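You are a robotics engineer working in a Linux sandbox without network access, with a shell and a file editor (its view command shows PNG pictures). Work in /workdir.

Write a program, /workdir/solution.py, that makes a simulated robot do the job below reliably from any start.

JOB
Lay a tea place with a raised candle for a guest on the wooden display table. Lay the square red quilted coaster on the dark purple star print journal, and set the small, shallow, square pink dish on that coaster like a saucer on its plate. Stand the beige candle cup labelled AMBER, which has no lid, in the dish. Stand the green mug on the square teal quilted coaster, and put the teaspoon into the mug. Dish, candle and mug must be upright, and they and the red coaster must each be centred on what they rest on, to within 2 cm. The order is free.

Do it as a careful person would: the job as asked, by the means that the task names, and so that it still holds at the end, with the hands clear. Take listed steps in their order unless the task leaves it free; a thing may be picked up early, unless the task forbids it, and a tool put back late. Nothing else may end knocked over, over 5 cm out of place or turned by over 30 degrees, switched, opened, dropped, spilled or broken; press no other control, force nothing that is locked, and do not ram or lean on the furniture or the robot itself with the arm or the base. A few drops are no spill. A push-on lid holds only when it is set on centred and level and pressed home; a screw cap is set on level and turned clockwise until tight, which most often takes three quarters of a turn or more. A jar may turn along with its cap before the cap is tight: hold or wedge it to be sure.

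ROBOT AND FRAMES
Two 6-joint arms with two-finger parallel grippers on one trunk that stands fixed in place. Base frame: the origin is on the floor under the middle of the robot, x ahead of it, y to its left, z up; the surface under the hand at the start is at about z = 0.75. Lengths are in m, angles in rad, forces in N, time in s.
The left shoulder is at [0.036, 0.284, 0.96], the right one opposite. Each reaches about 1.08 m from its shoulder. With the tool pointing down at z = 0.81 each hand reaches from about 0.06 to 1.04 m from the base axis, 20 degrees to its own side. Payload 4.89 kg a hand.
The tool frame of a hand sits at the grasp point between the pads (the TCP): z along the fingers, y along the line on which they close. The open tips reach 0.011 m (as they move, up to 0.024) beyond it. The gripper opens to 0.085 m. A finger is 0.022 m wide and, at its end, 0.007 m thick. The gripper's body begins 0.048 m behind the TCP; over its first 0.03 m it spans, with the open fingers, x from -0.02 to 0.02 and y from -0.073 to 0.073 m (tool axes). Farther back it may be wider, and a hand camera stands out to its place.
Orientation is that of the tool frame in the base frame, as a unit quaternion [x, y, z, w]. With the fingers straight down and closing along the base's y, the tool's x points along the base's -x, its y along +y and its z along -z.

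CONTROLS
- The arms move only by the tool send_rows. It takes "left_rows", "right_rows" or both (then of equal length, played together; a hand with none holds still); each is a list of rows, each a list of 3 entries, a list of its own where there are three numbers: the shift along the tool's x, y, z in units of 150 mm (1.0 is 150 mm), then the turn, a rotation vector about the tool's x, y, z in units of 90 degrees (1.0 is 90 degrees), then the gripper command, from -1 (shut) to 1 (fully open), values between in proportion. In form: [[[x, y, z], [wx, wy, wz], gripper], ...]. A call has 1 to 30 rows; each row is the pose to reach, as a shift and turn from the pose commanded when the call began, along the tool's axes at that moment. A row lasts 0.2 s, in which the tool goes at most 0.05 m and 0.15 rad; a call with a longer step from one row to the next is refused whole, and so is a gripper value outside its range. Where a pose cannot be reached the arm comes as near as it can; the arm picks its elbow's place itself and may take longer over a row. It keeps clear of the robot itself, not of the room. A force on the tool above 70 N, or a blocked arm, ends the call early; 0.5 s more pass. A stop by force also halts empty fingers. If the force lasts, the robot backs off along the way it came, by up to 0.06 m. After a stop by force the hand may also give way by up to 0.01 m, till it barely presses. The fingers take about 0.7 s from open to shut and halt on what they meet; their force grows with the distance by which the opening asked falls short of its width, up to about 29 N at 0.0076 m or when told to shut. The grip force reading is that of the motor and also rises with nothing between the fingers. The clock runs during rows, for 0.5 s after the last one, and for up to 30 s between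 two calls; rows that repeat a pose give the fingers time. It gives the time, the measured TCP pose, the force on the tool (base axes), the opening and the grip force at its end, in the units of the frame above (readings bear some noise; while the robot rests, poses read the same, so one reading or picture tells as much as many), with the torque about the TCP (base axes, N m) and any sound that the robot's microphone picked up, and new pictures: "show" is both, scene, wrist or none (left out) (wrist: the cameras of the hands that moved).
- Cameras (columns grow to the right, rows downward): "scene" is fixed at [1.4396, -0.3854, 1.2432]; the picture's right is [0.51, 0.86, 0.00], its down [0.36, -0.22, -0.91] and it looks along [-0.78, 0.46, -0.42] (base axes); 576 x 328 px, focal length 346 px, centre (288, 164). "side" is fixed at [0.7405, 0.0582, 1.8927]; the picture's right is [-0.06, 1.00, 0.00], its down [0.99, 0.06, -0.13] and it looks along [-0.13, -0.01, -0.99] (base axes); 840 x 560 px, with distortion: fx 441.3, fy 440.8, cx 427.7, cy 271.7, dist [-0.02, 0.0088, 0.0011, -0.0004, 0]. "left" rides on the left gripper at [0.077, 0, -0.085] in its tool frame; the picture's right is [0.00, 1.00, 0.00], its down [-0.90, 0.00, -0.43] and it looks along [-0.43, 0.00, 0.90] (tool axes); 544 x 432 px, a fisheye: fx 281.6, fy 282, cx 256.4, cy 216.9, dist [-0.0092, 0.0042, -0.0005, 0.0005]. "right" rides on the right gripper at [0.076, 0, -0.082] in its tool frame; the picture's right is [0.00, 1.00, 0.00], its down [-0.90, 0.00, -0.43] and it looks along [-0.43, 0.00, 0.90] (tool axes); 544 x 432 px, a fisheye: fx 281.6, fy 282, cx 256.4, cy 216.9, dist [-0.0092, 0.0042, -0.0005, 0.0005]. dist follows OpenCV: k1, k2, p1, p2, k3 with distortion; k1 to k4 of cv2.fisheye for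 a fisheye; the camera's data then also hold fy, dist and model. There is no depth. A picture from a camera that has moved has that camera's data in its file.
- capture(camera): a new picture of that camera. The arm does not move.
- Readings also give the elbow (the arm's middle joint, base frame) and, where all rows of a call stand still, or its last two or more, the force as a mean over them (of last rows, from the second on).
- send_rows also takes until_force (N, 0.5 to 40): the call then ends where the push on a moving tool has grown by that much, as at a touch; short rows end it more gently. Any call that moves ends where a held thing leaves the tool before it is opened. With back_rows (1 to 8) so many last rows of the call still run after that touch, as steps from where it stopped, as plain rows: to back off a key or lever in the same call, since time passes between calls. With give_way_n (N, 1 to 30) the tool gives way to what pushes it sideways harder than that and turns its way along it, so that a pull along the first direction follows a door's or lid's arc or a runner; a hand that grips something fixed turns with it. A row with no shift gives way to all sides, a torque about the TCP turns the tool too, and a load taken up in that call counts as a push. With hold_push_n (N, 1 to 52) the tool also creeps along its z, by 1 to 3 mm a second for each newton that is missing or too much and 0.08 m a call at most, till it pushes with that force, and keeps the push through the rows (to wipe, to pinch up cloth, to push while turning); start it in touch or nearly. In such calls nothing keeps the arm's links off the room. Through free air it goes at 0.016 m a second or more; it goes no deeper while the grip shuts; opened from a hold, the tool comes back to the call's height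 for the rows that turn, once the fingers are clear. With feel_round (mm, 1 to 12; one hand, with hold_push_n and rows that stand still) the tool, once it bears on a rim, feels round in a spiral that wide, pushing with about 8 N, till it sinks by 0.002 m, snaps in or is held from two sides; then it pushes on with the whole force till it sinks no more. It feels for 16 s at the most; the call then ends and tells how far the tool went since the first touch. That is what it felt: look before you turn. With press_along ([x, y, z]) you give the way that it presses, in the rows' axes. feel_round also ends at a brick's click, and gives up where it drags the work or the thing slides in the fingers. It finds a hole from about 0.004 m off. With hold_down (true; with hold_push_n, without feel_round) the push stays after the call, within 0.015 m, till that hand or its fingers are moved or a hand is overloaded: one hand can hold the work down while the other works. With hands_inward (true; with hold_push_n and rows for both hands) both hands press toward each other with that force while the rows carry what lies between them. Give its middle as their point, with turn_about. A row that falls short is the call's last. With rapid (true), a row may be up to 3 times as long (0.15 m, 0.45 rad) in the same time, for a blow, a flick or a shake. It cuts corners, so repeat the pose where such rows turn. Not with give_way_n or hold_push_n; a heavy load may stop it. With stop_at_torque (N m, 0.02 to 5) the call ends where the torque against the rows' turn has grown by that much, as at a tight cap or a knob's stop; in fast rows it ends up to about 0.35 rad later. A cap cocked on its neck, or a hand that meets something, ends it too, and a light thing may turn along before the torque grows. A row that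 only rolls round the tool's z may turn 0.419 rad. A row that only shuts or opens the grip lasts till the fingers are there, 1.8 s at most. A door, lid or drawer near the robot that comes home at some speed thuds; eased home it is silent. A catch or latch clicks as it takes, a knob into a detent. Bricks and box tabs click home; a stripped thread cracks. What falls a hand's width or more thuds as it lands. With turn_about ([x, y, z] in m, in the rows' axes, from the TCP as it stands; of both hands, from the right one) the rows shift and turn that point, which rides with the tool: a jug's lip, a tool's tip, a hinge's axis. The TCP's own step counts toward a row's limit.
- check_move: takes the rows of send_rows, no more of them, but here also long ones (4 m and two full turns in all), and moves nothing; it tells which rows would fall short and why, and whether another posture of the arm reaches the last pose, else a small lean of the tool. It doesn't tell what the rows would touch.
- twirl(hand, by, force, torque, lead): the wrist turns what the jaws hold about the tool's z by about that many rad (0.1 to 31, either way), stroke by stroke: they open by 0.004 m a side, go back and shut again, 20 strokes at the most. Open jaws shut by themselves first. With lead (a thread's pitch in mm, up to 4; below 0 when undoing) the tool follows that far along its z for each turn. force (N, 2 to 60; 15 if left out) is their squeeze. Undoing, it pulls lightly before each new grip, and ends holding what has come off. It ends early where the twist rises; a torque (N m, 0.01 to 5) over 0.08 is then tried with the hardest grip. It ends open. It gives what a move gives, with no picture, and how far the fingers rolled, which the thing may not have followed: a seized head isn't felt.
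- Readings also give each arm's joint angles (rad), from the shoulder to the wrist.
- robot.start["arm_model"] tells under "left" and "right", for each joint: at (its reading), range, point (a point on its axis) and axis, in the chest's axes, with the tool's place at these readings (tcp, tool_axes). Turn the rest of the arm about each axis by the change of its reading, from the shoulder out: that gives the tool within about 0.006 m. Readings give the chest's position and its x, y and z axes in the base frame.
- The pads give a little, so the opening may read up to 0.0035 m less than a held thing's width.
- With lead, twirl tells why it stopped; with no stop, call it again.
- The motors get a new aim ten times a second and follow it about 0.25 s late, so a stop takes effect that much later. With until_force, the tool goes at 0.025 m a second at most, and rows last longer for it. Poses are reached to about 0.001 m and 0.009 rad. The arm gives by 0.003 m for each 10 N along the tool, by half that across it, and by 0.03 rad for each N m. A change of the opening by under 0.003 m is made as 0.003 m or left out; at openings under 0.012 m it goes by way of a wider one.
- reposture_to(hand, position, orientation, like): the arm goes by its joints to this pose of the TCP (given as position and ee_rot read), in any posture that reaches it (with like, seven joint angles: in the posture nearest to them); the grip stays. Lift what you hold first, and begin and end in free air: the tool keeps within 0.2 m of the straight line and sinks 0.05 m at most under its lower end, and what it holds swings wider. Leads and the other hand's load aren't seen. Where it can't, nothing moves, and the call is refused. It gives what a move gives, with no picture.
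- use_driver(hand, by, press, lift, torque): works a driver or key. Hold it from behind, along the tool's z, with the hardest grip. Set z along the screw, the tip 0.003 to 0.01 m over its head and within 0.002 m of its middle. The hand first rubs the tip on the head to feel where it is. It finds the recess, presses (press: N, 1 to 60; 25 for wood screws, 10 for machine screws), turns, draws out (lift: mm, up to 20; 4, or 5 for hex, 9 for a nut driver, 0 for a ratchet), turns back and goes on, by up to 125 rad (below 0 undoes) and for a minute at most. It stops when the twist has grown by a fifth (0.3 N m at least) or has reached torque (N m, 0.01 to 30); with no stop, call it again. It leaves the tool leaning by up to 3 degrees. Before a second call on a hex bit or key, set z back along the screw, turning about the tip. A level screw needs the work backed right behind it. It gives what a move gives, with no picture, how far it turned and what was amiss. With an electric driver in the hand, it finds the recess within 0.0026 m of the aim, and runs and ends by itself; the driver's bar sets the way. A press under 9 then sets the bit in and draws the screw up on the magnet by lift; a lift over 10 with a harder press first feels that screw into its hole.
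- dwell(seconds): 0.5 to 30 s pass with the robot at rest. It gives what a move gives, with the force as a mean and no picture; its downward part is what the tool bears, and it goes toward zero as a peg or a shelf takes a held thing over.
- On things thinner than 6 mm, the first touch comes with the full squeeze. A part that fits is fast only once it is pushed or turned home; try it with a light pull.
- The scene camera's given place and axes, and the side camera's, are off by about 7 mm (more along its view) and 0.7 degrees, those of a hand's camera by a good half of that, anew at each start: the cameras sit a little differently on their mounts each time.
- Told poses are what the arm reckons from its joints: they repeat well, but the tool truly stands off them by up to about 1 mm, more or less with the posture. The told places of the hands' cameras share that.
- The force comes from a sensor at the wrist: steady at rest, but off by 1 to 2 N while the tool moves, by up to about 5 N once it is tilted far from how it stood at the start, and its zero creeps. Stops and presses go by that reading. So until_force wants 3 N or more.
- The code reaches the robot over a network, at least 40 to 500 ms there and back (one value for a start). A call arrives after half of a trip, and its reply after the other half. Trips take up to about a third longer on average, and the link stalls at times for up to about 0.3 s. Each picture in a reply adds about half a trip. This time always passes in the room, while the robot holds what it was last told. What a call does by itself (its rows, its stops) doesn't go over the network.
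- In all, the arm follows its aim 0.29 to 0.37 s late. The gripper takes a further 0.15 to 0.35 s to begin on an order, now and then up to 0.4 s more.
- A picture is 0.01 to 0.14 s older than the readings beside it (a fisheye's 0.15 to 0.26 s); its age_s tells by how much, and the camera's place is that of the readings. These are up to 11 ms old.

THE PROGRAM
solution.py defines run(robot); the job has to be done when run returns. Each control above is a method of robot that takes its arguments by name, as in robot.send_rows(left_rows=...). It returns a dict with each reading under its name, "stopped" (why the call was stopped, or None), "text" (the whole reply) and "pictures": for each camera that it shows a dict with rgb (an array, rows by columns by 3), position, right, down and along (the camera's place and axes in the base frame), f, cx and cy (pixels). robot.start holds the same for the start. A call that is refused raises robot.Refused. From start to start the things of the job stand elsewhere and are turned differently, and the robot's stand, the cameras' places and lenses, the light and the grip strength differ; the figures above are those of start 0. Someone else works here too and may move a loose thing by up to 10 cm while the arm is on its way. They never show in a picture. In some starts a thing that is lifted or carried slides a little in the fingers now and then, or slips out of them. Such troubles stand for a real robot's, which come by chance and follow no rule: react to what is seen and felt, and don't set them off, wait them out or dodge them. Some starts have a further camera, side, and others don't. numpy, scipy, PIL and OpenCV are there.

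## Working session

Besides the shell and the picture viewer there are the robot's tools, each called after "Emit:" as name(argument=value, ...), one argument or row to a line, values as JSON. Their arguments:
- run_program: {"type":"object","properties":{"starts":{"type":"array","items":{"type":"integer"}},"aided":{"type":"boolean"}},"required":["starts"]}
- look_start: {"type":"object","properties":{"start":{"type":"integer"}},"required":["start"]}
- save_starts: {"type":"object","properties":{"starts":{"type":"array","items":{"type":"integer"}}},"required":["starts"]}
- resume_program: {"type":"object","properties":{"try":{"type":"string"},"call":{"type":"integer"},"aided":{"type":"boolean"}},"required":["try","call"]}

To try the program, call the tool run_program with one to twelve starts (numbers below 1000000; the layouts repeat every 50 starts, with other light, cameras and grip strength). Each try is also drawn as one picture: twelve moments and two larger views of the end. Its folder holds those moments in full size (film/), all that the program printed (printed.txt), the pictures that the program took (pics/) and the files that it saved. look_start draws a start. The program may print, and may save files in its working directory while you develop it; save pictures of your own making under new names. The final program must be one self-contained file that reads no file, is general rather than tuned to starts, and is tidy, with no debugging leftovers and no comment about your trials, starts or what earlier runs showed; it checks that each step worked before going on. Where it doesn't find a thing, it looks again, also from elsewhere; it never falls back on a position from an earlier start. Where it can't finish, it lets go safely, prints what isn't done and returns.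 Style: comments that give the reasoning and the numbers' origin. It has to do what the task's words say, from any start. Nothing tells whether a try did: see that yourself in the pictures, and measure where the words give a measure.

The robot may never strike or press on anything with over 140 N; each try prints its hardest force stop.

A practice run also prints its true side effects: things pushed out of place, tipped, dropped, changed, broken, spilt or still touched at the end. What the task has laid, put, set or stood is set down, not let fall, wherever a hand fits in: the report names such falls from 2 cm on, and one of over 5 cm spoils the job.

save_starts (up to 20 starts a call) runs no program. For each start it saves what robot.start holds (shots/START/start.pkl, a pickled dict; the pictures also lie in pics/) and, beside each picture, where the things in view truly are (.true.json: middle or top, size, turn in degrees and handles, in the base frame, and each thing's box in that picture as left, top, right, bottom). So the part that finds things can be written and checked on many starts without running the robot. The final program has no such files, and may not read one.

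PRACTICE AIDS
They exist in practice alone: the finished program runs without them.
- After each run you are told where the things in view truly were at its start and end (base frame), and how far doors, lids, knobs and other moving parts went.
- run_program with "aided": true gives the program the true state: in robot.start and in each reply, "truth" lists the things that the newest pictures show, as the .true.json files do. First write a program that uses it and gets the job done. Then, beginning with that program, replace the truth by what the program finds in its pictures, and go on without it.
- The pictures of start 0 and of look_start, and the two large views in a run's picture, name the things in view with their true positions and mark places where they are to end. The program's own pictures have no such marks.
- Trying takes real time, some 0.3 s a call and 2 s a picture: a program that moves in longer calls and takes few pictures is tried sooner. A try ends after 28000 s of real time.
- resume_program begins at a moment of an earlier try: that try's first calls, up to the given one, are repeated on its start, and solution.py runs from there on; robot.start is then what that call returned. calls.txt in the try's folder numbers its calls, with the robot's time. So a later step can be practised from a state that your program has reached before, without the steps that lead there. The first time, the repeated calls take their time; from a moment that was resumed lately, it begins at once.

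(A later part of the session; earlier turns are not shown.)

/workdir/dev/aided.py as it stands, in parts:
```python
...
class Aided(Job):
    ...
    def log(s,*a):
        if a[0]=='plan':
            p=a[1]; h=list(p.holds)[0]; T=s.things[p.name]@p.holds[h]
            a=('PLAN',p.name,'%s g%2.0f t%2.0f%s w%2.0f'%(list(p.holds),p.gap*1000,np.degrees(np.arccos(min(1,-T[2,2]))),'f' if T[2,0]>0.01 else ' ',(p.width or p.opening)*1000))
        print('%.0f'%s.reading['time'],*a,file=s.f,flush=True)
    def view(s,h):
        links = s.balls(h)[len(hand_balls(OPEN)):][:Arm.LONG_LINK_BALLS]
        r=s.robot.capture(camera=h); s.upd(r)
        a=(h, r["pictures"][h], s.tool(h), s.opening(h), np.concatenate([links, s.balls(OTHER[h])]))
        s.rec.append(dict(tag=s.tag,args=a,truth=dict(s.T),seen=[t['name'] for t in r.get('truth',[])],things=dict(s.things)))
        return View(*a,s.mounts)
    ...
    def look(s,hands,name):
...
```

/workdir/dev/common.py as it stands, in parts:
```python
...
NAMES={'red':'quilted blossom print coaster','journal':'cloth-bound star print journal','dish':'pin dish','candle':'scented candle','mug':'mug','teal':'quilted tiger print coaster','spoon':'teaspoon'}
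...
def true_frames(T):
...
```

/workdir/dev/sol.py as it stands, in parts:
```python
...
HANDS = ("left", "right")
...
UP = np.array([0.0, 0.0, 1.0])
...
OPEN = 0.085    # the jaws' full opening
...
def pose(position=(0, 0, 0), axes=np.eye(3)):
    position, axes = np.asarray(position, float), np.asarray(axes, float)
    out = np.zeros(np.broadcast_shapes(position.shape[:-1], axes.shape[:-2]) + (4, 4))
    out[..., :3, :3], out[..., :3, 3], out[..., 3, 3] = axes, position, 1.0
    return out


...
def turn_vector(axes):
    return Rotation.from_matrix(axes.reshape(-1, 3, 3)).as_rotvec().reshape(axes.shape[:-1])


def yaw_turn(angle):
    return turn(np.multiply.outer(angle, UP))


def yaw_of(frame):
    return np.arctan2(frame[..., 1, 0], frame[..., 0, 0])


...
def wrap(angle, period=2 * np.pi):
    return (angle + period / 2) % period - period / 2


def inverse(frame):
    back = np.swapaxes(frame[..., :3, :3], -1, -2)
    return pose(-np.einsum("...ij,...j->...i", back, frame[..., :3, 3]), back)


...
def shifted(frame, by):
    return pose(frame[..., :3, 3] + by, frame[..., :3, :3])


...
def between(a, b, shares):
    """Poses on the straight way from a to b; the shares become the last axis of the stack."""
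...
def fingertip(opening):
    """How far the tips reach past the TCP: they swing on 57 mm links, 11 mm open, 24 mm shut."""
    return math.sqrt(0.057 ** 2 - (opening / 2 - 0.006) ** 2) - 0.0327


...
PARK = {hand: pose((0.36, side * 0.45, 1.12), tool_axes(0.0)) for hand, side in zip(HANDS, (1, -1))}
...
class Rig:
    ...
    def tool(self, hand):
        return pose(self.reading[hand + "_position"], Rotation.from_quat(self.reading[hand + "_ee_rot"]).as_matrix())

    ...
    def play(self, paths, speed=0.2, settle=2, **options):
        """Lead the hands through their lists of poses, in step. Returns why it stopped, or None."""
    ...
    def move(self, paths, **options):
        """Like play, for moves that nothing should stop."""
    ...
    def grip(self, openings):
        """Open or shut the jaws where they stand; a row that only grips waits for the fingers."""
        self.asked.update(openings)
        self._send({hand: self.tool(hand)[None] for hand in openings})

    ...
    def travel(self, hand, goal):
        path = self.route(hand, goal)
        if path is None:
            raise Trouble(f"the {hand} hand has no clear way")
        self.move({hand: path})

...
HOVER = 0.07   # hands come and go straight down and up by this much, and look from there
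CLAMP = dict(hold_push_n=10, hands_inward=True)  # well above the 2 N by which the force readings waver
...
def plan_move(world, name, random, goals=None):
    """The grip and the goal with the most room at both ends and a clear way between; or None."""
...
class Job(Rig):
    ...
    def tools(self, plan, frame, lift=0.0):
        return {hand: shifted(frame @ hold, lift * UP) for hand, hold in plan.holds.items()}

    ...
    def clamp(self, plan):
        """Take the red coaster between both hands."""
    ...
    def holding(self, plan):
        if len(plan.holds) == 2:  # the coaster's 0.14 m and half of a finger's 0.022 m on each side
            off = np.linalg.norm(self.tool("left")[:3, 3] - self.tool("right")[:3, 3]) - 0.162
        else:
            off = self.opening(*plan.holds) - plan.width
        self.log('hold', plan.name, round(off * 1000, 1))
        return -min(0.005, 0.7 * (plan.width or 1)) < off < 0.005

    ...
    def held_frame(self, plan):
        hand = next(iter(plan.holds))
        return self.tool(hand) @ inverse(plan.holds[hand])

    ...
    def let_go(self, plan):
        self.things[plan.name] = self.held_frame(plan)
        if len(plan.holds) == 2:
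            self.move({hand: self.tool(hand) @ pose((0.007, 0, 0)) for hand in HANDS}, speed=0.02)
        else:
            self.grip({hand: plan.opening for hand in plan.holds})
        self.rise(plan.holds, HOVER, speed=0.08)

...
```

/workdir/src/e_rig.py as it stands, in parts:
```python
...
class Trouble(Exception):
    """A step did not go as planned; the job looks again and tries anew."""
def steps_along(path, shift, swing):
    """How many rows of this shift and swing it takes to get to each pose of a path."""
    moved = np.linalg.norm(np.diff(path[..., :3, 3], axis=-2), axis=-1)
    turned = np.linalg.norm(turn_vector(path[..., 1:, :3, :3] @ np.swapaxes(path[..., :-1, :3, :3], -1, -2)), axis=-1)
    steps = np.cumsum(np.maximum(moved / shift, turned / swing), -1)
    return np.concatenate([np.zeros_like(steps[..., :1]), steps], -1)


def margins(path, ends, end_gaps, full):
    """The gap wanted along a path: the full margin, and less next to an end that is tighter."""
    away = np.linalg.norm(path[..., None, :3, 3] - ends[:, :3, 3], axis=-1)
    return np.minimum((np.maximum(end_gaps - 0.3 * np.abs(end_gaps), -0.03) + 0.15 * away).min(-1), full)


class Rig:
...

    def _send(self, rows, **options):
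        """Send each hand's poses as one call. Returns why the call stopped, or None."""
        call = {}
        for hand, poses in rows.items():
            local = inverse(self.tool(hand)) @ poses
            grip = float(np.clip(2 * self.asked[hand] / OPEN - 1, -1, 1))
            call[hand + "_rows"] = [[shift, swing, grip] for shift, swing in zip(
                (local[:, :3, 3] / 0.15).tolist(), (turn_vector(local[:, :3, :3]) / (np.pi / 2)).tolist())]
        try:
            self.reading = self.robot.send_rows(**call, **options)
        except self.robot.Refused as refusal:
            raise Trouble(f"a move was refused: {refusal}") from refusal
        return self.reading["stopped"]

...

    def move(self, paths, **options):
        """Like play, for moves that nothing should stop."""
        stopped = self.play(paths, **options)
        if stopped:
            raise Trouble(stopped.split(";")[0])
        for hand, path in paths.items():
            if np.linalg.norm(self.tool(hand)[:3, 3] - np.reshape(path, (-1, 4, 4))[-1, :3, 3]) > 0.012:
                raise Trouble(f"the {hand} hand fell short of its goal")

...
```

```bash
cd /workdir/src; cat g_job.py; cd ../dev; cat aided.py brief.py build.py common.py feas.py resume_red.py
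```

```text
# ---------------------------------------------------------------- the job

class Job(Rig):
    """The steps of the job. Each one looks, acts, checks, and raises Trouble if that fails."""

    # Where the survey looks from near by, as (hand, x, y, toward which side in degrees): the middle
    # of the table from four sides, which pins down the cameras' mounts, and then its far half.
    STATIONS = (("left", 0.53, 0.08, -90), ("left", 0.5, 0.14, 95), ("left", 0.86, 0.04, -25),
                ("right", 0.53, 0.02, 100), ("right", 0.5, 0.0, -70), ("right", 0.9, 0.06, 20))

    def __init__(self, robot):
        super().__init__(robot)
        self.things = self.world.things

    # ---- looking

    def stereo(self, tools):
        """Pairs of views from either side of these poses; the hands stand at the first already."""
        first = [self.view(hand) for hand in tools]
        self.move({hand: tool @ pose((0, STEREO_STEP / 2, 0)) for hand, tool in tools.items()}, settle=3)
        return [(view, self.view(view.hand)) for view in first]

    def survey(self):
        """Calibrate the cameras, find the things and map what else stands on the table."""
        aside, pairs = pose((0, -STEREO_STEP / 2, 0)), []
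        # Nothing is known of the table yet, so the first looks are from where the hands start:
        # one straight down and one ahead, at what is tall.
        for place, azimuth, tilt in (((0.45, 0.28, 1.1), 0, 0), ((0.5, 0.3, 1.19), -10, 55)):
            tools = {hand: pose(np.multiply(place, (1, side, 1)), tool_axes(math.radians(side * azimuth), math.radians(tilt)))
                     for hand, side in zip(HANDS, (1, -1))}
            self.move({hand: tool @ aside for hand, tool in tools.items()}, settle=3)
            pairs += self.stereo(tools)
        self.world.map_clutter(clutter_points(pairs))
        self.move(PARK)
        for hand, x, y, azimuth in self.STATIONS:
            self.park(OTHER[hand])
            tool = self.viewpoint(hand, np.array([x, y, TABLE_Z]), math.radians(azimuth), 0.34)
            path = None if tool is None else self.route(hand, tool @ aside)
            if path is not None:
                self.move({hand: path}, settle=3)
                pairs += self.stereo({hand: tool})
        views = [view for pair in pairs for view in pair]
        calibrate(views, self.mounts)
        self.find_all(views)
        self.world.map_clutter(clutter_points(pairs))

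    # ---- handling

    def tools(self, plan, frame, lift=0.0):
        return {hand: shifted(frame @ hold, lift * UP) for hand, hold in plan.holds.items()}

    def rise(self, hands, by, **options):
        self.move({hand: shifted(self.tool(hand), by * UP) for hand in hands}, **options)

    def lower(self, tools, beyond=0.0):
        """Go down gently to these poses, or beyond. Returns how far above them a touch came, or None."""
        touched = self.play({hand: shifted(tool, -beyond * UP) for hand, tool in tools.items()},
                            speed=0.01, until_force=4)
        height = np.mean([self.tool(hand)[2, 3] - tool[2, 3] for hand, tool in tools.items()])
        self.log('lower', touched and touched[:100], round(height * 1000, 1))
        return height if touched else None

    def approach(self, plan):
        """Bring the hands over the thing and see that it still lies as planned."""
        frame = self.things[plan.name]
        for hand in HANDS:
            if hand not in plan.holds or len(plan.holds) == 2:
                self.park(hand)
        self.grip({hand: plan.opening for hand in plan.holds})
        for hand, tool in self.tools(plan, frame, HOVER).items():
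            self.travel(hand, tool)
        self.look(plan.holds, plan.name)
        if plan.name not in self.things or not same_place(plan.name, frame, self.things[plan.name]):
            raise Trouble("it has been moved")

    def pick(self, plan):
        """Take a thing with one hand. Returns the plan with the hold as it turned out."""
        frame, (hand,) = self.things[plan.name], plan.holds
        tool = self.tools(plan, frame)[hand]
        tips = tool[2, 3] - finger_drop(plan.opening, math.acos(min(1.0, -tool[2, 2])))
        above = frame[2, 3] + SHAPES[plan.name].height + 0.008 - tips
        self.move({hand: shifted(tool, above * UP)}, speed=0.1)
        # The spoon's handle is so low that the table is felt first.
        touch = self.lower({hand: tool}, beyond=0.005 if plan.name == "spoon" else 0.0)
        if touch is not None:
            if touch > 0.003:
                raise Trouble("a finger met something on its way down")
            self.rise([hand], 0.0015, speed=0.02)
        self.grip({hand: 0.0})
        self.check_hold(plan)
        return plan._replace(holds={hand: inverse(frame) @ self.tool(hand)})

    def clamp(self, plan):
        """Take the red coaster between both hands."""
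        frame = self.things["red"]

        def spread(by, lift):
            return {hand: tool @ pose((by, 0, 0)) for hand, tool in self.tools(plan, frame, lift).items()}

        play = float(np.clip(plan.gap / 2, 0.003, 0.007))
        self.move(spread(play, 0.012), speed=0.1)
        touch = self.lower(spread(play, -0.001), beyond=0.004)
        if touch is None or touch > 0.003:
            raise Trouble("the fingers did not come down on the table beside the coaster")
        self.move(spread(play, touch), speed=0.02, settle=1)
        self.move(spread(0.0005, touch), speed=0.02)
        self.play({hand: self.tool(hand) for hand in HANDS}, settle=8, **CLAMP)
        self.check_hold(plan)
        middle = np.mean([self.tool(hand)[:3, 3] for hand in HANDS], 0)
        frame = self.things["red"] = pose((*middle[:2], frame[2, 3] + touch), frame[:3, :3])
        return plan._replace(holds={hand: inverse(frame) @ self.tool(hand) for hand in HANDS})

    def holding(self, plan):
        if len(plan.holds) == 2:  # the coaster's 0.14 m and half of a finger's 0.022 m on each side
            off = np.linalg.norm(self.tool("left")[:3, 3] - self.tool("right")[:3, 3]) - 0.162
        else:
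            off = self.opening(*plan.holds) - plan.width
        self.log('hold', plan.name, round(off * 1000, 1))
        return -min(0.005, 0.7 * (plan.width or 1)) < off < 0.005

    def check_hold(self, plan):
        if not self.holding(plan):
            raise Trouble("it is not in the fingers")

    def held_frame(self, plan):
        hand = next(iter(plan.holds))
        return self.tool(hand) @ inverse(plan.holds[hand])

    def carry(self, plan):
        """Carry the held thing to just above its goal."""
        start = self.held_frame(plan)
        frames, slack = carry_route(self.world, plan.name, start, plan.goal, plan.holds, plan.opening, self.random)
        self.log('carry slack', round(slack * 1000), 'height', None if frames is None else (frames[:, 2, 3].max() - TABLE_Z).round(3))
        if slack < 1.5 * TOO_TIGHT:
            raise Trouble("there is no clear way for it")
        options = CLAMP if len(plan.holds) == 2 else {}
        for some, speed in ((frames[:1], 0.03), (frames[1:], 0.05 if options else 0.1)):
            try:
                self.move(self.tools(plan, some), speed=speed, **options)
            finally:
                self.things[plan.name] = self.held_frame(plan)
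            self.check_hold(plan)

    def set_down(self, plan):
        """Lower the held thing until it rests on its goal."""
        if len(plan.holds) == 2:  # the clamp cannot stop at a touch, but it knows the table's height
            self.move(self.tools(plan, plan.goal), speed=0.015, **CLAMP)
            return
        self.move(self.tools(plan, plan.goal, self.held_frame(plan)[2, 3] - plan.goal[2, 3]), speed=0.05)
        # The spoon turns in the fingers before its touch can be felt, so it goes by height alone.
        touch = self.lower(self.tools(plan, plan.goal), beyond=0.0 if plan.name == "spoon" else 0.008)
        self.check_hold(plan)
        if (plan.name != "spoon") if touch is None else touch > 0.012:
            raise Trouble("it did not come to rest where it should")

    def let_go(self, plan):
        self.things[plan.name] = self.held_frame(plan)
        if len(plan.holds) == 2:
            self.move({hand: self.tool(hand) @ pose((0.007, 0, 0)) for hand in HANDS}, speed=0.02)
        else:
            self.grip({hand: plan.opening for hand in plan.holds})
        self.rise(plan.holds, HOVER, speed=0.08)

    def slide(self, plan):
        """Draw the red coaster along the table under two fingertips."""
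        start = self.things["red"]
        self.move(self.tools(plan, start, 0.008), speed=0.1)
        touch = self.lower(self.tools(plan, start), beyond=0.004)
        if touch is None or touch > 0.004:
            raise Trouble("the fingers did not come down on it")
        self.play({hand: self.tool(hand) for hand in plan.holds}, settle=4, hold_push_n=5)
        self.move(self.tools(plan, between(start, plan.goal, np.linspace(0.25, 1, 4)), touch), speed=0.025, hold_push_n=5)
        self.things["red"] = plan.goal
        self.rise(plan.holds, HOVER, speed=0.08)
        self.look(plan.holds, "red")

    def deliver(self, plan):
        """Take the held thing to its support, which is looked at once more and may have moved."""
        support = SUPPORT[plan.name]
        for _ in range(3):
            self.carry(plan)
            before = self.things[support]
            plan = self.before_set(plan)
            if support not in self.things:
                break
            plan = plan._replace(goal=self.things[support] @ inverse(before) @ plan.goal)
            if same_place(support, before, self.things[support]):
                return self.set_down(plan)
            plan = plan._replace(goal=best_goal(self.world, plan))
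            if plan.goal is None:
                break
        raise Trouble(f"the {SHAPES[support].label} has been moved")

    def put(self, name):
        """Move one thing to where it belongs."""
        plan = plan_move(self.world, name, self.random)
        if name == "red" and (plan is None or plan.gap < 0.01):
            slide = plan_slide(self.world)
            if slide is not None:
                self.log('slide', (slide.goal - self.things["red"])[:2, 3].round(3), round(slide.gap * 1000))
                self.approach(slide)
                self.slide(slide)
                plan = plan_move(self.world, name, self.random)
        if plan is None:
            raise Trouble("there is no room to handle it")
        self.log('plan', plan)
        self.approach(plan)
        origin = self.things[name]
        try:
            plan = self.clamp(plan) if name == "red" else self.pick(plan)
            self.deliver(plan)
        except Trouble:
            self.log('trouble', self.reading['stopped'])
            if self.asked[next(iter(plan.holds))] == 0 and self.holding(plan):
                self.carry(plan._replace(goal=origin))
                self.set_down(plan._replace(goal=origin))
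            self.let_go(plan)
            self.look(plan.holds, name)
            raise
        self.let_go(plan)
        self.look(plan.holds, name)
import sys,pickle,time,traceback
from common import true_frames,NAMES
from sol import *
class Aided(Job):
    def __init__(s,robot):
        super().__init__(robot); s.rec=[]; s.T={}; s.f=open('log.txt','w'); s.tag='survey'; s.n=0
        s.upd(robot.start)
    def upd(s,r):
        for t in r.get('truth',[]):
            if t['name'] in NAMES.values(): s.T[t['name']]=t
    def log(s,*a):
        if a[0]=='plan':
            p=a[1]; h=list(p.holds)[0]; T=s.things[p.name]@p.holds[h]
            a=('PLAN',p.name,'%s g%2.0f t%2.0f%s w%2.0f'%(list(p.holds),p.gap*1000,np.degrees(np.arccos(min(1,-T[2,2]))),'f' if T[2,0]>0.01 else ' ',(p.width or p.opening)*1000))
        print('%.0f'%s.reading['time'],*a,file=s.f,flush=True)
    def view(s,h):
        links = s.balls(h)[len(hand_balls(OPEN)):][:Arm.LONG_LINK_BALLS]
        r=s.robot.capture(camera=h); s.upd(r)
        a=(h, r["pictures"][h], s.tool(h), s.opening(h), np.concatenate([links, s.balls(OTHER[h])]))
        s.rec.append(dict(tag=s.tag,args=a,truth=dict(s.T),seen=[t['name'] for t in r.get('truth',[])],things=dict(s.things)))
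        return View(*a,s.mounts)
    def find_all(s,views): s.things.update(true_frames(s.T))
    def look(s,hands,name):
        s.tag='look '+name
        for h in hands: s.view(h)
        new=true_frames(s.T)
        for k,f in new.items():
            if k in s.things:
                d=(f-s.things[k])[:3,3]
                if np.abs(d).max()>0.0025 or k==name: s.log('  seen',k,'off',(d*1000).round(1),'tilt',s.T[NAMES[k]].get('tilt'))
            s.things[k]=f
    def before_set(s,plan):
        s.tag='held '+plan.name
        for h in plan.holds: s.view(h)
        new=true_frames(s.T); f=new[plan.name]; s.log('  in hand off',((f-s.held_frame(plan))[:3,3]*1000).round(1),'tilt',s.T[NAMES[plan.name]].get('tilt'))
        k=SUPPORT[plan.name]
        if not same_place(k,new[k],s.things[k]): s.log('SUPPORT MOVED',(new[k]-s.things[k])[:3,3])
        s.things[k]=new[k]
        return plan
def run(robot,order=('red','mug','dish','candle','spoon')):
    j=Aided(robot)
    try:
        j.survey()
        for name in order:
            for k in range(3):
                try: j.put(name); break
                except Trouble as e:
                    print(name,'TROUBLE',e); j.log(name,'TROUBLE',e,j.reading['stopped'])
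        j.tag='final'
        for h,name,az in (('left','dish',0.),('right','mug',0.5)):
            j.park(OTHER[h]); j.travel(h,j.viewpoint(h,j.things[name][:3,3]+0.03*UP,az)); j.view(h)
        for h in HANDS: j.park(h)
    except Exception: traceback.print_exc()
    finally: pickle.dump(dict(start=robot.start,rec=j.rec,mounts=j.mounts),open('rec.pkl','wb'))
import sys,glob,re
for d in sorted(glob.glob(f'/workdir/runs/{int(sys.argv[1]):03d}_*'),key=lambda d:int(d.split('start')[1])):
    if len(sys.argv)>2 and d.split('start')[1] not in sys.argv[2:]: continue
    print('==',d.split('/')[-1]); out=[]
    for l in open(d+'/log.txt'):
        l=l.strip()
        if len(sys.argv)==2:
            if ' hold ' in l and abs(float(l.split()[-1]))<1.6: continue
            if 'seen' in l and max(abs(float(x)) for x in re.findall(r'-?\d+\.\d*',l))<1.6: continue
            if 'lower' in l and abs(float(l.split()[-1]))<1.9: continue
            if 'carry slack 0' in l and float(l.split()[-1])<0.065: continue
            if 'in hand' in l and (max(abs(float(x)) for x in re.findall(r'-?\d+\.\d*',l))<1.6 or '-61.' in l or '-62.' in l): continue
        out.append(re.sub(r'stopped in row.*commanded ?p?','touch',l).replace("['left', 'right']",'both'))
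    print(' | '.join(out))
import glob
src=''.join(open(f).read() for f in sorted(glob.glob('/workdir/src/*.py')))
open('/workdir/dev/sol.py','w').write(src)
import pickle, json, glob, os, numpy as np, cv2
def load(n):
    return pickle.load(open(f'/workdir/shots/{n}/start.pkl','rb'))
def truth(n):
    out={}
    for f in sorted(glob.glob(f'/workdir/shots/{n}/pics/*.true.json')):
        for t in json.load(open(f))['things']:
            out.setdefault(t['name'],t)
    return out
def montage(ims, cols, path):
    h=max(i.shape[0] for i in ims); w=max(i.shape[1] for i in ims)
    rows=(len(ims)+cols-1)//cols
    M=np.zeros((rows*h,cols*w,3),np.uint8)
    for k,i in enumerate(ims):
        if i.ndim==2: i=np.dstack([i]*3)
        r,c=divmod(k,cols); M[r*h:r*h+i.shape[0],c*w:c*w+i.shape[1]]=i
    cv2.imwrite(path,M[:,:,::-1])
def label(im,t,org=(5,20),s=0.7):
    im=np.ascontiguousarray(im).copy()
    cv2.putText(im,str(t),org,0,s,(0,0,0),4); cv2.putText(im,str(t),org,0,s,(255,255,0),1)
    return im
def pic(run,k):
    d=sorted(glob.glob(f'/workdir/runs/{run:03d}_*'))[0]
    f=sorted(glob.glob(f'{d}/pics/{k:03d}_*.png'))[0]
    p={a:(np.array(b) if isinstance(b,list) else b) for a,b in json.load(open(f[:-4]+'.json')).items()}
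    p['rgb']=cv2.imread(f)[:,:,::-1].copy(); return p
def proj(p,X):
    d=(X-p['position'])@np.array([p['right'],p['down'],p['along']]).T
    r=np.hypot(d[...,0],d[...,1]); th=np.arctan2(r,d[...,2]); k=p['dist']; t2=th*th
    s=th*(1+t2*(k[0]+t2*(k[1]+t2*(k[2]+t2*k[3]))))/np.maximum(r,1e-9)
    return np.stack([p['f']*s*d[...,0]+p['cx'],p['fy']*s*d[...,1]+p['cy']],-1)
def plane(p,o,u,v,ur,vr,res,grid=0.01,gamma=1):
    a=np.arange(ur[0],ur[1],res); b=np.arange(vr[0],vr[1],res)
    X=np.array(o)+a[None,:,None]*np.array(u)+b[:,None,None]*np.array(v)
    q=proj(p,X).astype(np.float32)
    im=cv2.remap(p['rgb'],q[...,0],q[...,1],cv2.INTER_CUBIC)
    im=(255*(im/255.)**gamma).astype(np.uint8)
    if grid:
      for i in range(int(np.ceil(ur[0]/grid)),int(ur[1]/grid)+1):
        for j in range(int(np.ceil(vr[0]/grid)),int(vr[1]/grid)+1):
            cv2.circle(im,(round((i*grid-ur[0])/res),round((j*grid-vr[0])/res)),2 if (i%5==0 and j%5==0) else 1,(255,0,0) if (i==0 or j==0) else (0,255,255),-1)
    return im
def survey(path):
    import sol
    s,out=pickle.load(open(path,'rb')); mounts={h:np.eye(4) for h in sol.HANDS}
    views=[sol.View(h,p,sol.pose(r[h+'_position'],sol.Rotation.from_quat(r[h+'_ee_rot']).as_matrix()),r[h+'_width'],mounts) for h,r,p in out]
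    return s,views,mounts,out
NAMES={'red':'quilted blossom print coaster','journal':'cloth-bound star print journal','dish':'pin dish','candle':'scented candle','mug':'mug','teal':'quilted tiger print coaster','spoon':'teaspoon'}
def start_views(n):
    import sol
    s=load(n); mounts={h:np.eye(4) for h in sol.HANDS}
    return [sol.View(h,s['pictures'][h],sol.pose(s[h+'_position'],sol.Rotation.from_quat(s[h+'_ee_rot']).as_matrix()),s[h+'_width'],mounts) for h in sol.HANDS]
def true_frames(T):
    import sol
    if isinstance(T,list): T={t['name']:t for t in T[::-1]}
    out={}
    for k,nm in NAMES.items():
        if nm not in T: continue
        t=T[nm]; f=sol.pose((*t['centre'][:2],t['foot_top_z'][0]),sol.yaw_turn(np.radians(t['yaw'])))
        if k=='mug': f=f@sol.pose((-0.0185,0,0))
        out[k]=f
    return out
import sys,time
from mapview import *
if not os.path.exists('canon.npy'):
    start,pairs,mounts=load_survey('../runs/007_start27/survey.pkl')
    calibrate([v for p in pairs for v in p],mounts); P=clutter_points(pairs)
    w=World({h:Arm(h,start) for h in HANDS}); w.things=true_frames(truth(27))
    for sh,f in w.shapes(): P=P[sh.distance(f,P[:,:3])>0.03]
    P=P[P[:,0]>0.36]; P=P[~((P[:,0]<0.6)&(P[:,1]<0.29))]
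    np.save('canon.npy',P)
P=np.load('canon.npy')
T27=truth(27)
def offset(T):
    return np.median([np.array(T[k]['centre'])-T27[k]['centre'] for k in T if k in T27 and k not in NAMES.values() and 'centre' in T[k] and 'card' not in k],0)*[1,1,0]
def world(n):
    s=load(n); T=truth(n); off=offset(T)
    w=World({h:Arm(h,s) for h in HANDS}); Q=P+np.append(off,0)
    w.map_clutter(Q[(Q[:,:2]>AREA_LOW).all(-1)&(Q[:,:2]<AREA_HIGH).all(-1)]); w.things=true_frames(T); return w
def desc(w,p):
    if p is None: return 'NONE'
    h=list(p.holds)[0]; T=w.things[p.name]@p.holds[h]
    return '%s g%2.0f t%2.0f%s w%2.0f'%(h[0] if len(p.holds)==1 else 'b',p.gap*1000,np.degrees(np.arccos(min(1,-T[2,2]))),'f' if T[2,0]>0.01 else ' ',(p.width or p.opening)*1000)
if __name__=='__main__':
  for n in map(int,sys.argv[1:]):
    w=world(n); rnd=np.random.default_rng(0); out=[]; t=time.time()
    for name in ('red','dish','candle','mug','spoon'):
        p=plan_move(w,name,rnd); out.append('%s: %-15s'%(name,desc(w,p)))
        w.things[name]=p.goal if p else goals_for(name,w.things)[0][0]
    print('%2d'%n,' '.join(out),'%.0fs'%(time.time()-t),flush=True)
from aided import *
import aided, sol, numpy as np
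from common import truth, load
def run(robot,force=6,pieces=1):
    st=dict(robot.start); s0=load(3)
    for k in ('arm_model','chest position'): robot.start.setdefault(k,s0[k])
    j=Aided(robot); j.asked={h:0.06 for h in HANDS}
    T=true_frames(truth(3)); j.things.update(T)
    L,R=j.tool('left'),j.tool('right'); mid=(L[:3,3]+R[:3,3])/2
    frame=pose((*mid[:2],mid[2]-0.02),yaw_turn(np.radians(-5.)))
    holds={h:inverse(frame)@j.tool(h) for h in HANDS}
    goal=pose((0.666,0.2,frame[2,3]),yaw_turn(np.radians(-17.)))
    for rep in range(3):
      for a,b in ((frame,goal),(goal,frame)):
        j.play({h:between(a,b,np.linspace(0,1,25)[1:])@holds[h] for h in HANDS},speed=0.05,hold_push_n=force,hands_inward=True)
        r=j.reading; d=np.linalg.norm(j.tool('left')[:3,3]-j.tool('right')[:3,3])
        print('%.1f %.4f'%(r['time'],d),r['left_force'],r['right_force'],r['stopped'])
        if d<0.157: return
```

View /workdir/start0/pics/000_side.png

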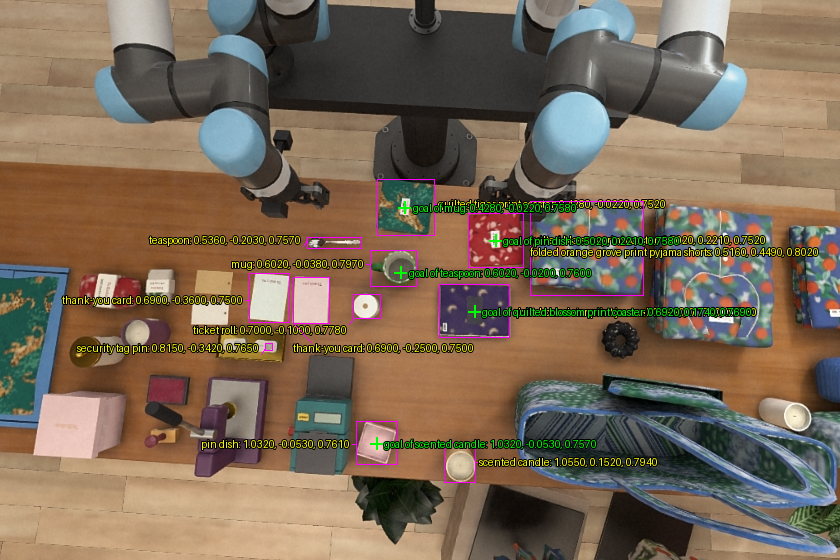

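```bash
cd /workdir; ls runs/010_start27 runs/010_start27/film; cat runs/010_start27/log.txt | cut -c1-220; grep -n . runs/010_start27/calls.txt | cut -c1-200 | sed -n 50,110p
```

```text
runs/010_start27:
calls.txt
film
film.png
log.txt
pics
printed.txt
rec.pkl
solution.py

runs/010_start27/film:
00_0s.png
01_22s.png
02_47s.png
03_71s.png
04_114s.png
05_139s.png
06_184s.png
07_224s.png
08_283s.png
09_338s.png
10_427s.png
11_495s.png
82 PLAN red ['left', 'right'] g24 t 0  w60
114   seen red off [0. 0. 0.] tilt 0
121 lower stopped in row 9 (left hand): the force on the tool changed by as much as was asked; the commanded p 0.4
127 hold red -0.4
127 carry slack 0 height 0.054
130 hold red -0.8
139 trouble None
144   seen red off [-240.3   37.9  -54.6] tilt 0
144 red TROUBLE the left hand fell short of its goal None
144 PLAN red ['left', 'right'] g24 t 0  w60
168   seen red off [0. 0. 0.] tilt 0
175 lower stopped in row 9 (left hand): the force on the tool changed by as much as was asked; the commanded p -0.3
181 hold red -0.5
181 carry slack 0 height 0.062
184 hold red -0.4
194 trouble None
198   seen red off [-156.9   15.1  -53.5] tilt 5
198 red TROUBLE the left hand fell short of its goal None
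198 slide [ 0.   -0.03] 20
214   seen red off [0. 0. 0.] tilt 5
218 lower stopped in row 2 (left hand): the force on the tool changed by as much as was asked; the commanded p 9.9
218 red TROUBLE the fingers did not come down on it stopped in row 2 (left hand): the force on the tool changed by as much as was asked; the commanded pose now lies on the row's line, as far along as the tool got
218 PLAN mug ['right'] g28 t 0  w78
231   seen mug off [0. 0. 0.] tilt 0
239 lower None -0.6
242 hold mug 0.3
242 carry slack 0 height 0.022
244 hold mug 0.3
250 hold mug 0.3
250   in hand off [ 0.7  0.  -0.3] tilt 0
255 lower stopped in row 11 (right hand): the force on the tool changed by as much as was asked; the commanded 0.6
255 hold mug 0.3
260   seen mug off [ 0.3  0.2 -0.6] tilt 0
260 PLAN dish ['right'] g29 t30f w 4
272   seen dish off [0. 0. 0.] tilt 0
279 lower None -0.1
281 hold dish -1.3
281 carry slack 0 height 0.03
283 hold dish -1.3
290 hold dish -1.3
290   in hand off [ 0.7 -0.1 -0.4] tilt 0
295 lower stopped in row 9 (right hand): the force on the tool changed by as much as was asked; the commanded  12.6
295 hold dish -1.3
295 trouble stopped in row 9 (right hand): the force on the tool changed by as much as was asked; the commanded pose now lies on the row's line, as far along as the tool got
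295 hold dish -1.3
295 carry slack 0 height 0.03
298 hold dish -1.3
304 hold dish -1.3
309 lower stopped in row 11 (right hand): the force on the tool changed by as much as was asked; the commanded 0.2
309 hold dish -1.3
314   seen dish off [ 0.1 -0.4 -0.2] tilt 0
314 dish TROUBLE it did not come to rest where it should None
314 PLAN dish ['right'] g29 t30f w 4
318   seen dish off [0. 0. 0.] tilt 0
325 lower None -0.1
327 hold dish -1.3
327 carry slack 0 height 0.03
329 hold dish -1.3
336 hold dish -1.3
336   in hand off [ 0.8 -0.6 -0.5] tilt 0
341 lower stopped in row 9 (right hand): the force on the tool changed by as much as was asked; the commanded  12.4
341 hold dish -0.8
341 trouble stopped in row 9 (right hand): the force on the tool changed by as much as was asked; the commanded pose now lies on the row's line, as far along as the tool got
341 hold dish -0.8
341 carry slack 0 height 0.03
343 hold dish -1.3
350 hold dish -1.3
354 lower stopped in row 10 (right hand): the force on the tool changed by as much as was asked; the commanded 0.0
354 hold dish -1.3
359   seen dish off [ 0.5 -1.   0.1] tilt 0
359 dish TROUBLE it did not come to rest where it should None
359 PLAN dish ['right'] g29 t30f w 4
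363   seen dish off [0. 0. 0.] tilt 0
370 lower None 0.1
372 hold dish -1.3
372 carry slack 0 height 0.03
374 hold dish -1.3
381 hold dish -1.3
381   in hand off [ 0.9 -0.2  0.1] tilt 0
386 lower stopped in row 10 (right hand): the force on the tool changed by as much as was asked; the commanded 12.6
386 hold dish -0.8
386 trouble stopped in row 10 (right hand): the force on the tool changed by as much as was asked; the commanded pose now lies on the row's line, as far along as the tool got
386 hold dish -0.8
386 carry slack 0 height 0.03
388 hold dish -1.3
395 hold dish -1.3
400 lower stopped in row 10 (right hand): the force on the tool changed by as much as was asked; the commanded 0.2
400 hold dish -1.3
404   seen dish off [ 0.3 -1.1 -0.1] tilt 0
404 dish TROUBLE it did not come to rest where it should None
404 PLAN candle ['left'] g 1 t61  w68
414 candle TROUBLE the left hand has no clear way None
414 PLAN candle ['left'] g 1 t61  w68
416 candle TROUBLE the left hand has no clear way None
416 PLAN candle ['left'] g 1 t61  w68
418 candle TROUBLE the left hand has no clear way None
418 PLAN spoon ['right'] g32 t 0  w 8
427   seen spoon off [0. 0. 0.] tilt 0
434 lower stopped in row 13 (right hand): the force on the tool changed by as much as was asked; the commanded -1.9
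437 hold spoon 0.9
437 carry slack 0 height 0.179
440 hold spoon 0.9
446 hold spoon 0.9
446   in hand off [ -0.1  -9.3 -61.3] tilt 63
461 lower None 0.1
461 hold spoon 0.9
466   seen spoon off [  0.1  -5.3 -64.7] tilt 61
50:50 126.7 s send_rows
51:51 129.9 s send_rows
52:52 134.5 s send_rows
53:53 139.0 s send_rows
54:54 140.8 s send_rows
55:55 143.7 s send_rows
56:56 144.1 s capture
57:57 144.8 s capture
58:58 150.0 s send_rows
59:59 156.5 s send_rows
60:60 157.7 s send_rows
61:61 161.6 s send_rows
62:62 168.2 s send_rows
63:63 168.7 s capture
64:64 169.3 s capture
65:65 172.0 s send_rows
66:66 174.8 s send_rows
67:67 176.2 s send_rows
68:68 178.1 s send_rows
69:69 181.0 s send_rows
70:70 184.1 s send_rows
71:71 189.0 s send_rows
72:72 193.6 s send_rows
73:73 195.4 s send_rows
74:74 198.3 s send_rows
75:75 198.7 s capture
76:76 199.4 s capture
77:77 207.8 s send_rows
78:78 209.5 s send_rows
79:79 213.5 s send_rows
80:80 214.0 s capture
81:81 216.6 s send_rows
82:82 218.1 s send_rows
83:83 223.9 s send_rows
84:84 225.5 s send_rows
85:85 231.3 s send_rows
86:86 231.8 s capture
87:87 233.8 s send_rows
88:88 239.3 s send_rows
89:89 241.5 s send_rows
90:90 243.9 s send_rows
91:91 249.9 s send_rows
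92:92 250.4 s capture
93:93 252.2 s send_rows
94:94 255.4 s send_rows
95:95 257.0 s send_rows
96:96 259.9 s send_rows
97:97 260.4 s capture
98:98 263.1 s send_rows
99:99 267.8 s send_rows
100:100 272.4 s send_rows
101:101 272.8 s capture
102:102 275.1 s send_rows
103:103 279.1 s send_rows
104:104 280.9 s send_rows
105:105 283.3 s send_rows
106:106 290.2 s send_rows
107:107 290.6 s capture
108:108 292.4 s send_rows
109:109 295.1 s send_rows
110:110 297.6 s send_rows
```

```bash
cd /workdir/dev; cat > exp_clamp.py <<'EOF'
from aided import *
import aided, sol, numpy as np, sys
from common import truth, load
sys.argv=sys.argv[:1]
import os
os.chdir('/workdir/dev'); cwd0=None
def run(robot,designs=((0.06,0.06),(0.04,0.0),(0.0,0.0),(0.03,0.03)),force=10,legs=4):
    j=Aided(robot)
    T=true_frames(j.T); j.things.update(T)
    j.move(PARK)
    for oL,oR in designs:
        try:
            j.look(HANDS,'red')
            plan=plan_move(j.world,'red',j.random)
            holds={}
            for h,o in zip(HANDS,(oL,oR)):
                hd=plan.holds[h].copy(); hd[2,3]=fingertip(o)+0.001; holds[h]=hd
            plan=plan._replace(holds=holds)
            j.grip(dict(left=oL,right=oR))
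            frame=j.things['red']
            for h,t in j.tools(plan,frame,HOVER).items(): j.travel(h,t)
            plan=j.clamp(plan); origin=j.things['red']; goal=plan.goal
            j.log('DESIGN',oL,oR,'from',origin[:3,3].round(3),np.degrees(yaw_of(origin)).round(),'to',goal[:3,3].round(3),np.degrees(yaw_of(goal)).round())
            def rep(tag):
                j.view('left'); f=true_frames(j.T)['red']; t=j.T[NAMES['red']]
                r=j.reading; loc=lambda h,v:(j.tool(h)[:3,:3].T@np.array(v)).round(2)
                L,R=j.tool('left'),j.tool('right')
                j.log(tag,'off',((f-j.held_frame(plan))[:3,3]*1000).round(1),'z',t['foot_top_z'],'tilt',t.get('tilt'),'d',round(np.linalg.norm((L-R)[:2,3])*1000,1),'dz',round(((L-R)[2,3]-fingertip(oL)+fingertip(oR))*1000,1),
                      'dyaw',np.degrees(wrap(yaw_of(L)-yaw_of(R)+np.pi)).round(2),'F',loc('left',r['left_force']).round(1),loc('right',r['right_force']).round(1),'M',loc('left',r['left_torque']),loc('right',r['right_torque']))
            rep('clamped')
            j.move(j.tools(plan,origin,0.025),speed=0.03,**CLAMP); rep('lifted')
            ok=True
            for k in range(legs):
                a,b=(origin,goal) if k%2==0 else (goal,origin)
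                fr=between(a,b,np.linspace(0,1,25)); fr[:,2,3]=origin[2,3]+0.025
                for part in np.array_split(fr[1:],3 if k<2 else 1):
                    j.play(j.tools(plan,part),speed=0.05,**CLAMP); rep('leg%d'%k)
                    ok=j.holding(plan)
                    if not ok: break
                if not ok: break
            if ok: j.move(j.tools(plan,origin),speed=0.015,**CLAMP)
            j.let_go(plan)
            if not ok: break
        except Trouble as e:
            j.log('TROUBLE',e); break
EOF
sed -i "s#^os.chdir.*##" exp_clamp.py
python3 build.py; cat ../solution.py; cat > ../solution.py <<'EOF'
import sys
sys.path.insert(0,'/workdir/dev')
from exp_clamp import run
EOF
```

```text
import sys
sys.path.insert(0,'/workdir/dev')
from aided import run
```

Emit:
run_program(
  starts=[27],
  aided=true,
)

```text
start 27: the program ran to its end; ended at 66 s after 28 calls; force stops 0; side effects: none; picture: runs/011_start27/film.png
truly, at the start (base frame, m): quilted blossom print coaster middle [0.439, 0.211, 0.752], turned -14.0 degrees; cloth-bound star print journal middle [0.693, 0.175, 0.758], turned -176.0 degrees; pin dish middle [0.997, -0.018, 0.761], turned -150.0 degrees; scented candle middle [1.073, 0.113, 0.794], turned 40.0 degrees; mug middle [0.82, -0.038, 0.797], turned -90.0 degrees; quilted tiger print coaster middle [0.43, 0.021, 0.752], turned -88.0 degrees; teaspoon middle [0.437, -0.231, 0.757], turned -143.0 degrees; ticket roll middle [0.7, -0.1, 0.778], turned -90.0 degrees; thank-you card middle [0.69, -0.25, 0.75], turned -88.0 degrees; thank-you card middle [0.69, -0.36, 0.75], turned -92.0 degrees; security tag pin middle [0.815, -0.342, 0.765], turned -90.0 degrees; folded orange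 grove print pyjama shorts middle [0.516, 0.449, 0.802], turned -92.0 degrees; security tag middle [0.815, -0.35, 0.76], turned -90.0 degrees; folded orange grove print pyjama shorts middle [0.511, 0.446, 0.781], turned -90.0 degrees; ticket printer print key middle [0.966, -0.218, 0.842], slid to -0.0 (shut 0.0, open 0.002); embossing press lever middle [0.956, -0.41, 1.013], turned to -0.0 degrees (shut 0.0, open 58.0)
truly, at the end (base frame, m): quilted blossom print coaster middle [0.445, 0.211, 0.752], turned -14.0 degrees; cloth-bound star print journal middle [0.693, 0.175, 0.758], turned -176.0 degrees; pin dish middle [0.997, -0.018, 0.761], turned -150.0 degrees; scented candle middle [1.073, 0.113, 0.794], turned 40.0 degrees; mug middle [0.82, -0.038, 0.797], turned -90.0 degrees; quilted tiger print coaster middle [0.43, 0.021, 0.752], turned -88.0 degrees; teaspoon middle [0.437, -0.231, 0.757], turned -143.0 degrees; folded orange grove print pyjama shorts middle [0.516, 0.449, 0.802], turned -92.0 degrees; folded orange grove print pyjama shorts middle [0.511, 0.446, 0.781], turned -90.0 degrees; folded orange grove print pyjama shorts middle [0.506, 0.449, 0.76], turned -92.0 degrees; ticket roll middle [0.7, -0.1, 0.778], turned -90.0 degrees; star print scrunchie middle [0.744, 0.548, 0.765], turned -90.0 degrees
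truly, parts that move: ticket printer print key slides from 0 (shut) to 2 (open) mm: -0 at the start, -0 to -0 on the way, -0 at the end; embossing press lever turns from 0 (shut) to 58 (open) degrees: -0 at the start, -0 to -0 on the way, -0 at the end
```

```bash
cd /workdir; cut -c1-230 runs/011_start27/log.txt
```

```text
4   seen red off [0. 0. 0.] tilt 0
23 lower stopped in row 9 (left hand): the force on the tool changed by as much as was asked; the commanded p -0.2
29 hold red -0.4
29 DESIGN 0.06 0.06 from [0.44  0.211 0.75 ] -14.0 to [0.693 0.175 0.766] -86.0
29 clamped off [ 0.4 -0.6  0.2] z [0.75, 0.755] tilt 0 d 161.6 dz -0.3 dyaw 0.13 F [10.7  0.6 -1.8] [9.6 0.2 0.7] M [ 0.09 -0.06  0.12] [ 0.04  0.22 -0.09]
32 lifted off [-0.2 -0.5  1.3] z [0.774, 0.781] tilt 1 d 161.4 dz -2.2 dyaw 0.0 F [10.9  1.8  1. ] [10.7  0.9  0.7] M [ 0.18  0.04 -0.03] [ 0.03  0.07 -0.17]
37 leg0 off [ 0.2 -0.4 -2.4] z [0.774, 0.782] tilt 1 d 161.8 dz 2.3 dyaw 0.22 F [ 8.4 -1.3  0.6] [ 7.3 -1.1 -0.3] M [-0.02  0.01  0.17] [-0.01  0.17 -0.03]
37 hold red -0.1
42 leg0 off [-0.5 -0.6 -0.3] z [0.775, 0.781] tilt 1 d 161.3 dz 1.2 dyaw 0.06 F [11.3 -2.7 -0.2] [10.5 -2.3  0.4] M [0.03 0.05 0.31] [0.1  0.19 0.08]
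42 hold red -0.7
47 leg0 off [-0.9 -0.6 -0.7] z [0.775, 0.781] tilt 0 d 161.6 dz 0.9 dyaw 0.24 F [ 9.9 -4.6  0.2] [ 9.7 -2.9  0.3] M [-0.12  0.21  0.38] [0.13 0.27 0.17]
47 hold red -0.4
52 leg1 off [-0.6 -0.2 -0.1] z [0.775, 0.781] tilt 0 d 161.6 dz 0.5 dyaw 0.06 F [10.8  0.5  1.2] [9.6 0.2 0.7] M [0.05 0.01 0.03] [ 0.01  0.17 -0.1 ]
52 hold red -0.4
56 leg1 off [ 0.2 -0.7  0.6] z [0.774, 0.783] tilt 1 d 161.7 dz -3.0 dyaw 0.26 F [10.5  4.7  0.2] [10.7  3.2 -0.2] M [ 0.01  0.19 -0.29] [-0.19  0.17 -0.4 ]
56 hold red -0.3
61 leg1 off [  1.8   3.4 -26.5] z [0.75, 0.755] tilt 0 d 151.8 dz -0.1 dyaw 0.0 F [1.7 0.9 0.7] [ 0.4  0.1 -0.2] M [ 0.14 -0.24  0.01] [ 0.02 -0.05  0.  ]
61 hold red -10.2
```

```bash
cd /workdir; python3 - <<'EOF'
import re
p='src/e_rig.py'; s=open(p).read()
old=s[s.index('    def _send(self'):s.index('    def move(self')]
new='''    def _send(self, rows, origins=None, **options):
        """Send each hand's poses as one call. Returns why the call stopped, or None."""
        call = {}
        for hand, poses in rows.items():
            local = inverse(origins[hand] if origins else self.tool(hand)) @ poses
            grip = float(np.clip(2 * self.asked[hand] / OPEN - 1, -1, 1))
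            call[hand + "_rows"] = [[shift, swing, grip] for shift, swing in zip(
                (local[:, :3, 3] / 0.15).tolist(), (turn_vector(local[:, :3, :3]) / (np.pi / 2)).tolist())]
        try:
            self.reading = self.robot.send_rows(**call, **options)
        except self.robot.Refused as refusal:
            raise Trouble(f"a move was refused: {refusal}") from refusal
        return self.reading["stopped"]

    def play(self, paths, speed=0.2, settle=2, **options):
        """Lead the hands through their lists of poses, in step. Returns why it stopped, or None."""
        rows = rows_along({hand: np.concatenate([self.tool(hand)[None], np.reshape(path, (-1, 4, 4))])
                           for hand, path in paths.items()}, speed, settle)
        count = len(next(iter(rows.values())))
        for some in np.array_split(np.arange(count), math.ceil(count / 30)):
            stopped = self._send({hand: poses[some] for hand, poses in rows.items()}, **options)
            if stopped:
                return stopped
        return None

'''
s=s.replace(old,new)
s=s.replace('''def margins(''','''def rows_along(paths, speed, settle):
    """The poses, one a row, that lead the hands along their paths in step and then stand still."""
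    shift, swing = 0.2 * speed, min(0.125, 0.03 + 0.5 * speed)  # a row lasts 0.2 s
    steps = np.cumsum(np.max([np.diff(steps_along(p, shift, swing), prepend=0) for p in paths.values()], 0))
    # Rows grow and shrink at the ends of a quick move, so that nothing is jerked.
    ramp = [0.35, 0.7] if speed > 0.04 and steps[-1] > 2.5 else []
    sizes = np.array(ramp + [1.0] * max(1, math.ceil(steps[-1] - 2 * sum(ramp))) + ramp[::-1])
    places = np.interp(np.cumsum(sizes) / sizes.sum() * steps[-1], steps, np.arange(len(steps)))
    places = np.append(places[:-1], [len(steps) - 1.0] * (1 + settle))
    legs = np.minimum(places.astype(int), len(steps) - 2)
    return {hand: np.array([between(path[leg], path[leg + 1], [place - leg])[0] for leg, place in zip(legs, places)])
            for hand, path in paths.items()}


def margins(''')
open(p,'w').write(s)
EOF
cd dev; cat > exp_clamp.py <<'EOF'
from aided import *
import aided, sol, numpy as np, sys
from common import truth, load
def state(j,holds):
    L,R=j.tool('left'),j.tool('right')
    fl,fr=L@inverse(holds['left']),R@inverse(holds['right'])
    yaw=yaw_of(fl)+wrap(yaw_of(fr)-yaw_of(fl))/2
    mid=(L[:3,3]+R[:3,3])/2
    z={h:j.tool(h)[2,3]-holds[h][2,3] for h in HANDS}
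    return pose((*mid[:2],(z['left']+z['right'])/2),yaw_turn(yaw)),z
def bear(j,holds,frames,speed,force,gain=0.7):
    now,z=state(j,holds)
    frames=np.concatenate([now[None],np.reshape(frames,(-1,4,4))])
    org={h:pose(now[:3,3],(now@holds[h])[:3,:3]) for h in HANDS}
    paths={}
    for h in HANDS:
        p=pose(frames[:,:3,3],(frames@holds[h])[:,:3,:3])
        paths[h]=shifted(p,np.linspace(0,1,len(p))[:,None]*gain*(now[2,3]-z[h])*UP)
    rows=rows_along(paths,speed,1)
    about=(now[:3,3]-j.tool('right')[:3,3])@org['right'][:3,:3]
    return j._send(rows,org,turn_about=about.tolist(),hold_push_n=force,hands_inward=True)
def run(robot,designs=((0.06,0.06),(0.04,0.0),(0.0,0.0),(0.03,0.03)),force=10,legs=4):
    j=Aided(robot)
    T=true_frames(j.T); j.things.update(T)
    j.move(PARK)
    for oL,oR in designs:
        try:
            j.look(HANDS,'red')
            plan=plan_move(j.world,'red',j.random)
            holds={}
            for h,o in zip(HANDS,(oL,oR)):
                hd=plan.holds[h].copy(); hd[2,3]=fingertip(o)+0.001; holds[h]=hd
            plan=plan._replace(holds=holds)
            j.grip(dict(left=oL,right=oR))
            frame=j.things['red']
            for h,t in j.tools(plan,frame,HOVER).items(): j.travel(h,t)
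            plan=j.clamp(plan); origin=j.things['red']; goal=plan.goal
            for h in HANDS: holds[h][2,3]=plan.holds[h][2,3]
            j.log('DESIGN',oL,oR,'from',origin[:3,3].round(3),np.degrees(yaw_of(origin)).round(),'to',goal[:3,3].round(3),np.degrees(yaw_of(goal)).round())
            def rep(tag):
                j.view('left'); f=true_frames(j.T)['red']; t=j.T[NAMES['red']]
                r=j.reading; loc=lambda h,v:(j.tool(h)[:3,:3].T@np.array(v)).round(2)
                L,R=j.tool('left'),j.tool('right'); now,z=state(j,holds)
                j.log(tag,'off',((f-now)[:3,3]*1000).round(1),'z',t['foot_top_z'],'d',round(np.linalg.norm((L-R)[:2,3])*1000,1),'dz',round((z['left']-z['right'])*1000,1),
                      'dyaw',np.degrees(wrap(yaw_of(L)-yaw_of(R)+np.pi)).round(2),'F',loc('left',r['left_force']).round(1),loc('right',r['right_force']).round(1),'lean',np.degrees(L[2,:2]).round(1),np.degrees(R[2,:2]).round(1))
            rep('clamped')
            bear(j,holds,shifted(origin,0.025*UP),0.03,force); rep('lifted')
            ok=True
            for k in range(legs):
                a,b=(origin,goal) if k%2==0 else (goal,origin)
                fr=between(a,b,np.linspace(0,1,25)); fr[:,2,3]=origin[2,3]+0.025
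                for i,part in enumerate(np.array_split(fr[1:],4 if k<2 else 2)):
                    st=bear(j,holds,part,0.05,force)
                    if st: j.log('stopped',st)
                    if i%2 or k>=2: rep('leg%d'%k)
                    ok=abs(np.linalg.norm((j.tool('left')-j.tool('right'))[:2,3])-0.162)<0.004
                    if not ok: rep('LOST'); break
                if not ok: break
            if ok: bear(j,holds,origin,0.015,force)
            j.let_go(plan)
            if not ok: break
        except Trouble as e:
            j.log('TROUBLE',e); break
EOF
python3 build.py
```

```text
(no output)
```

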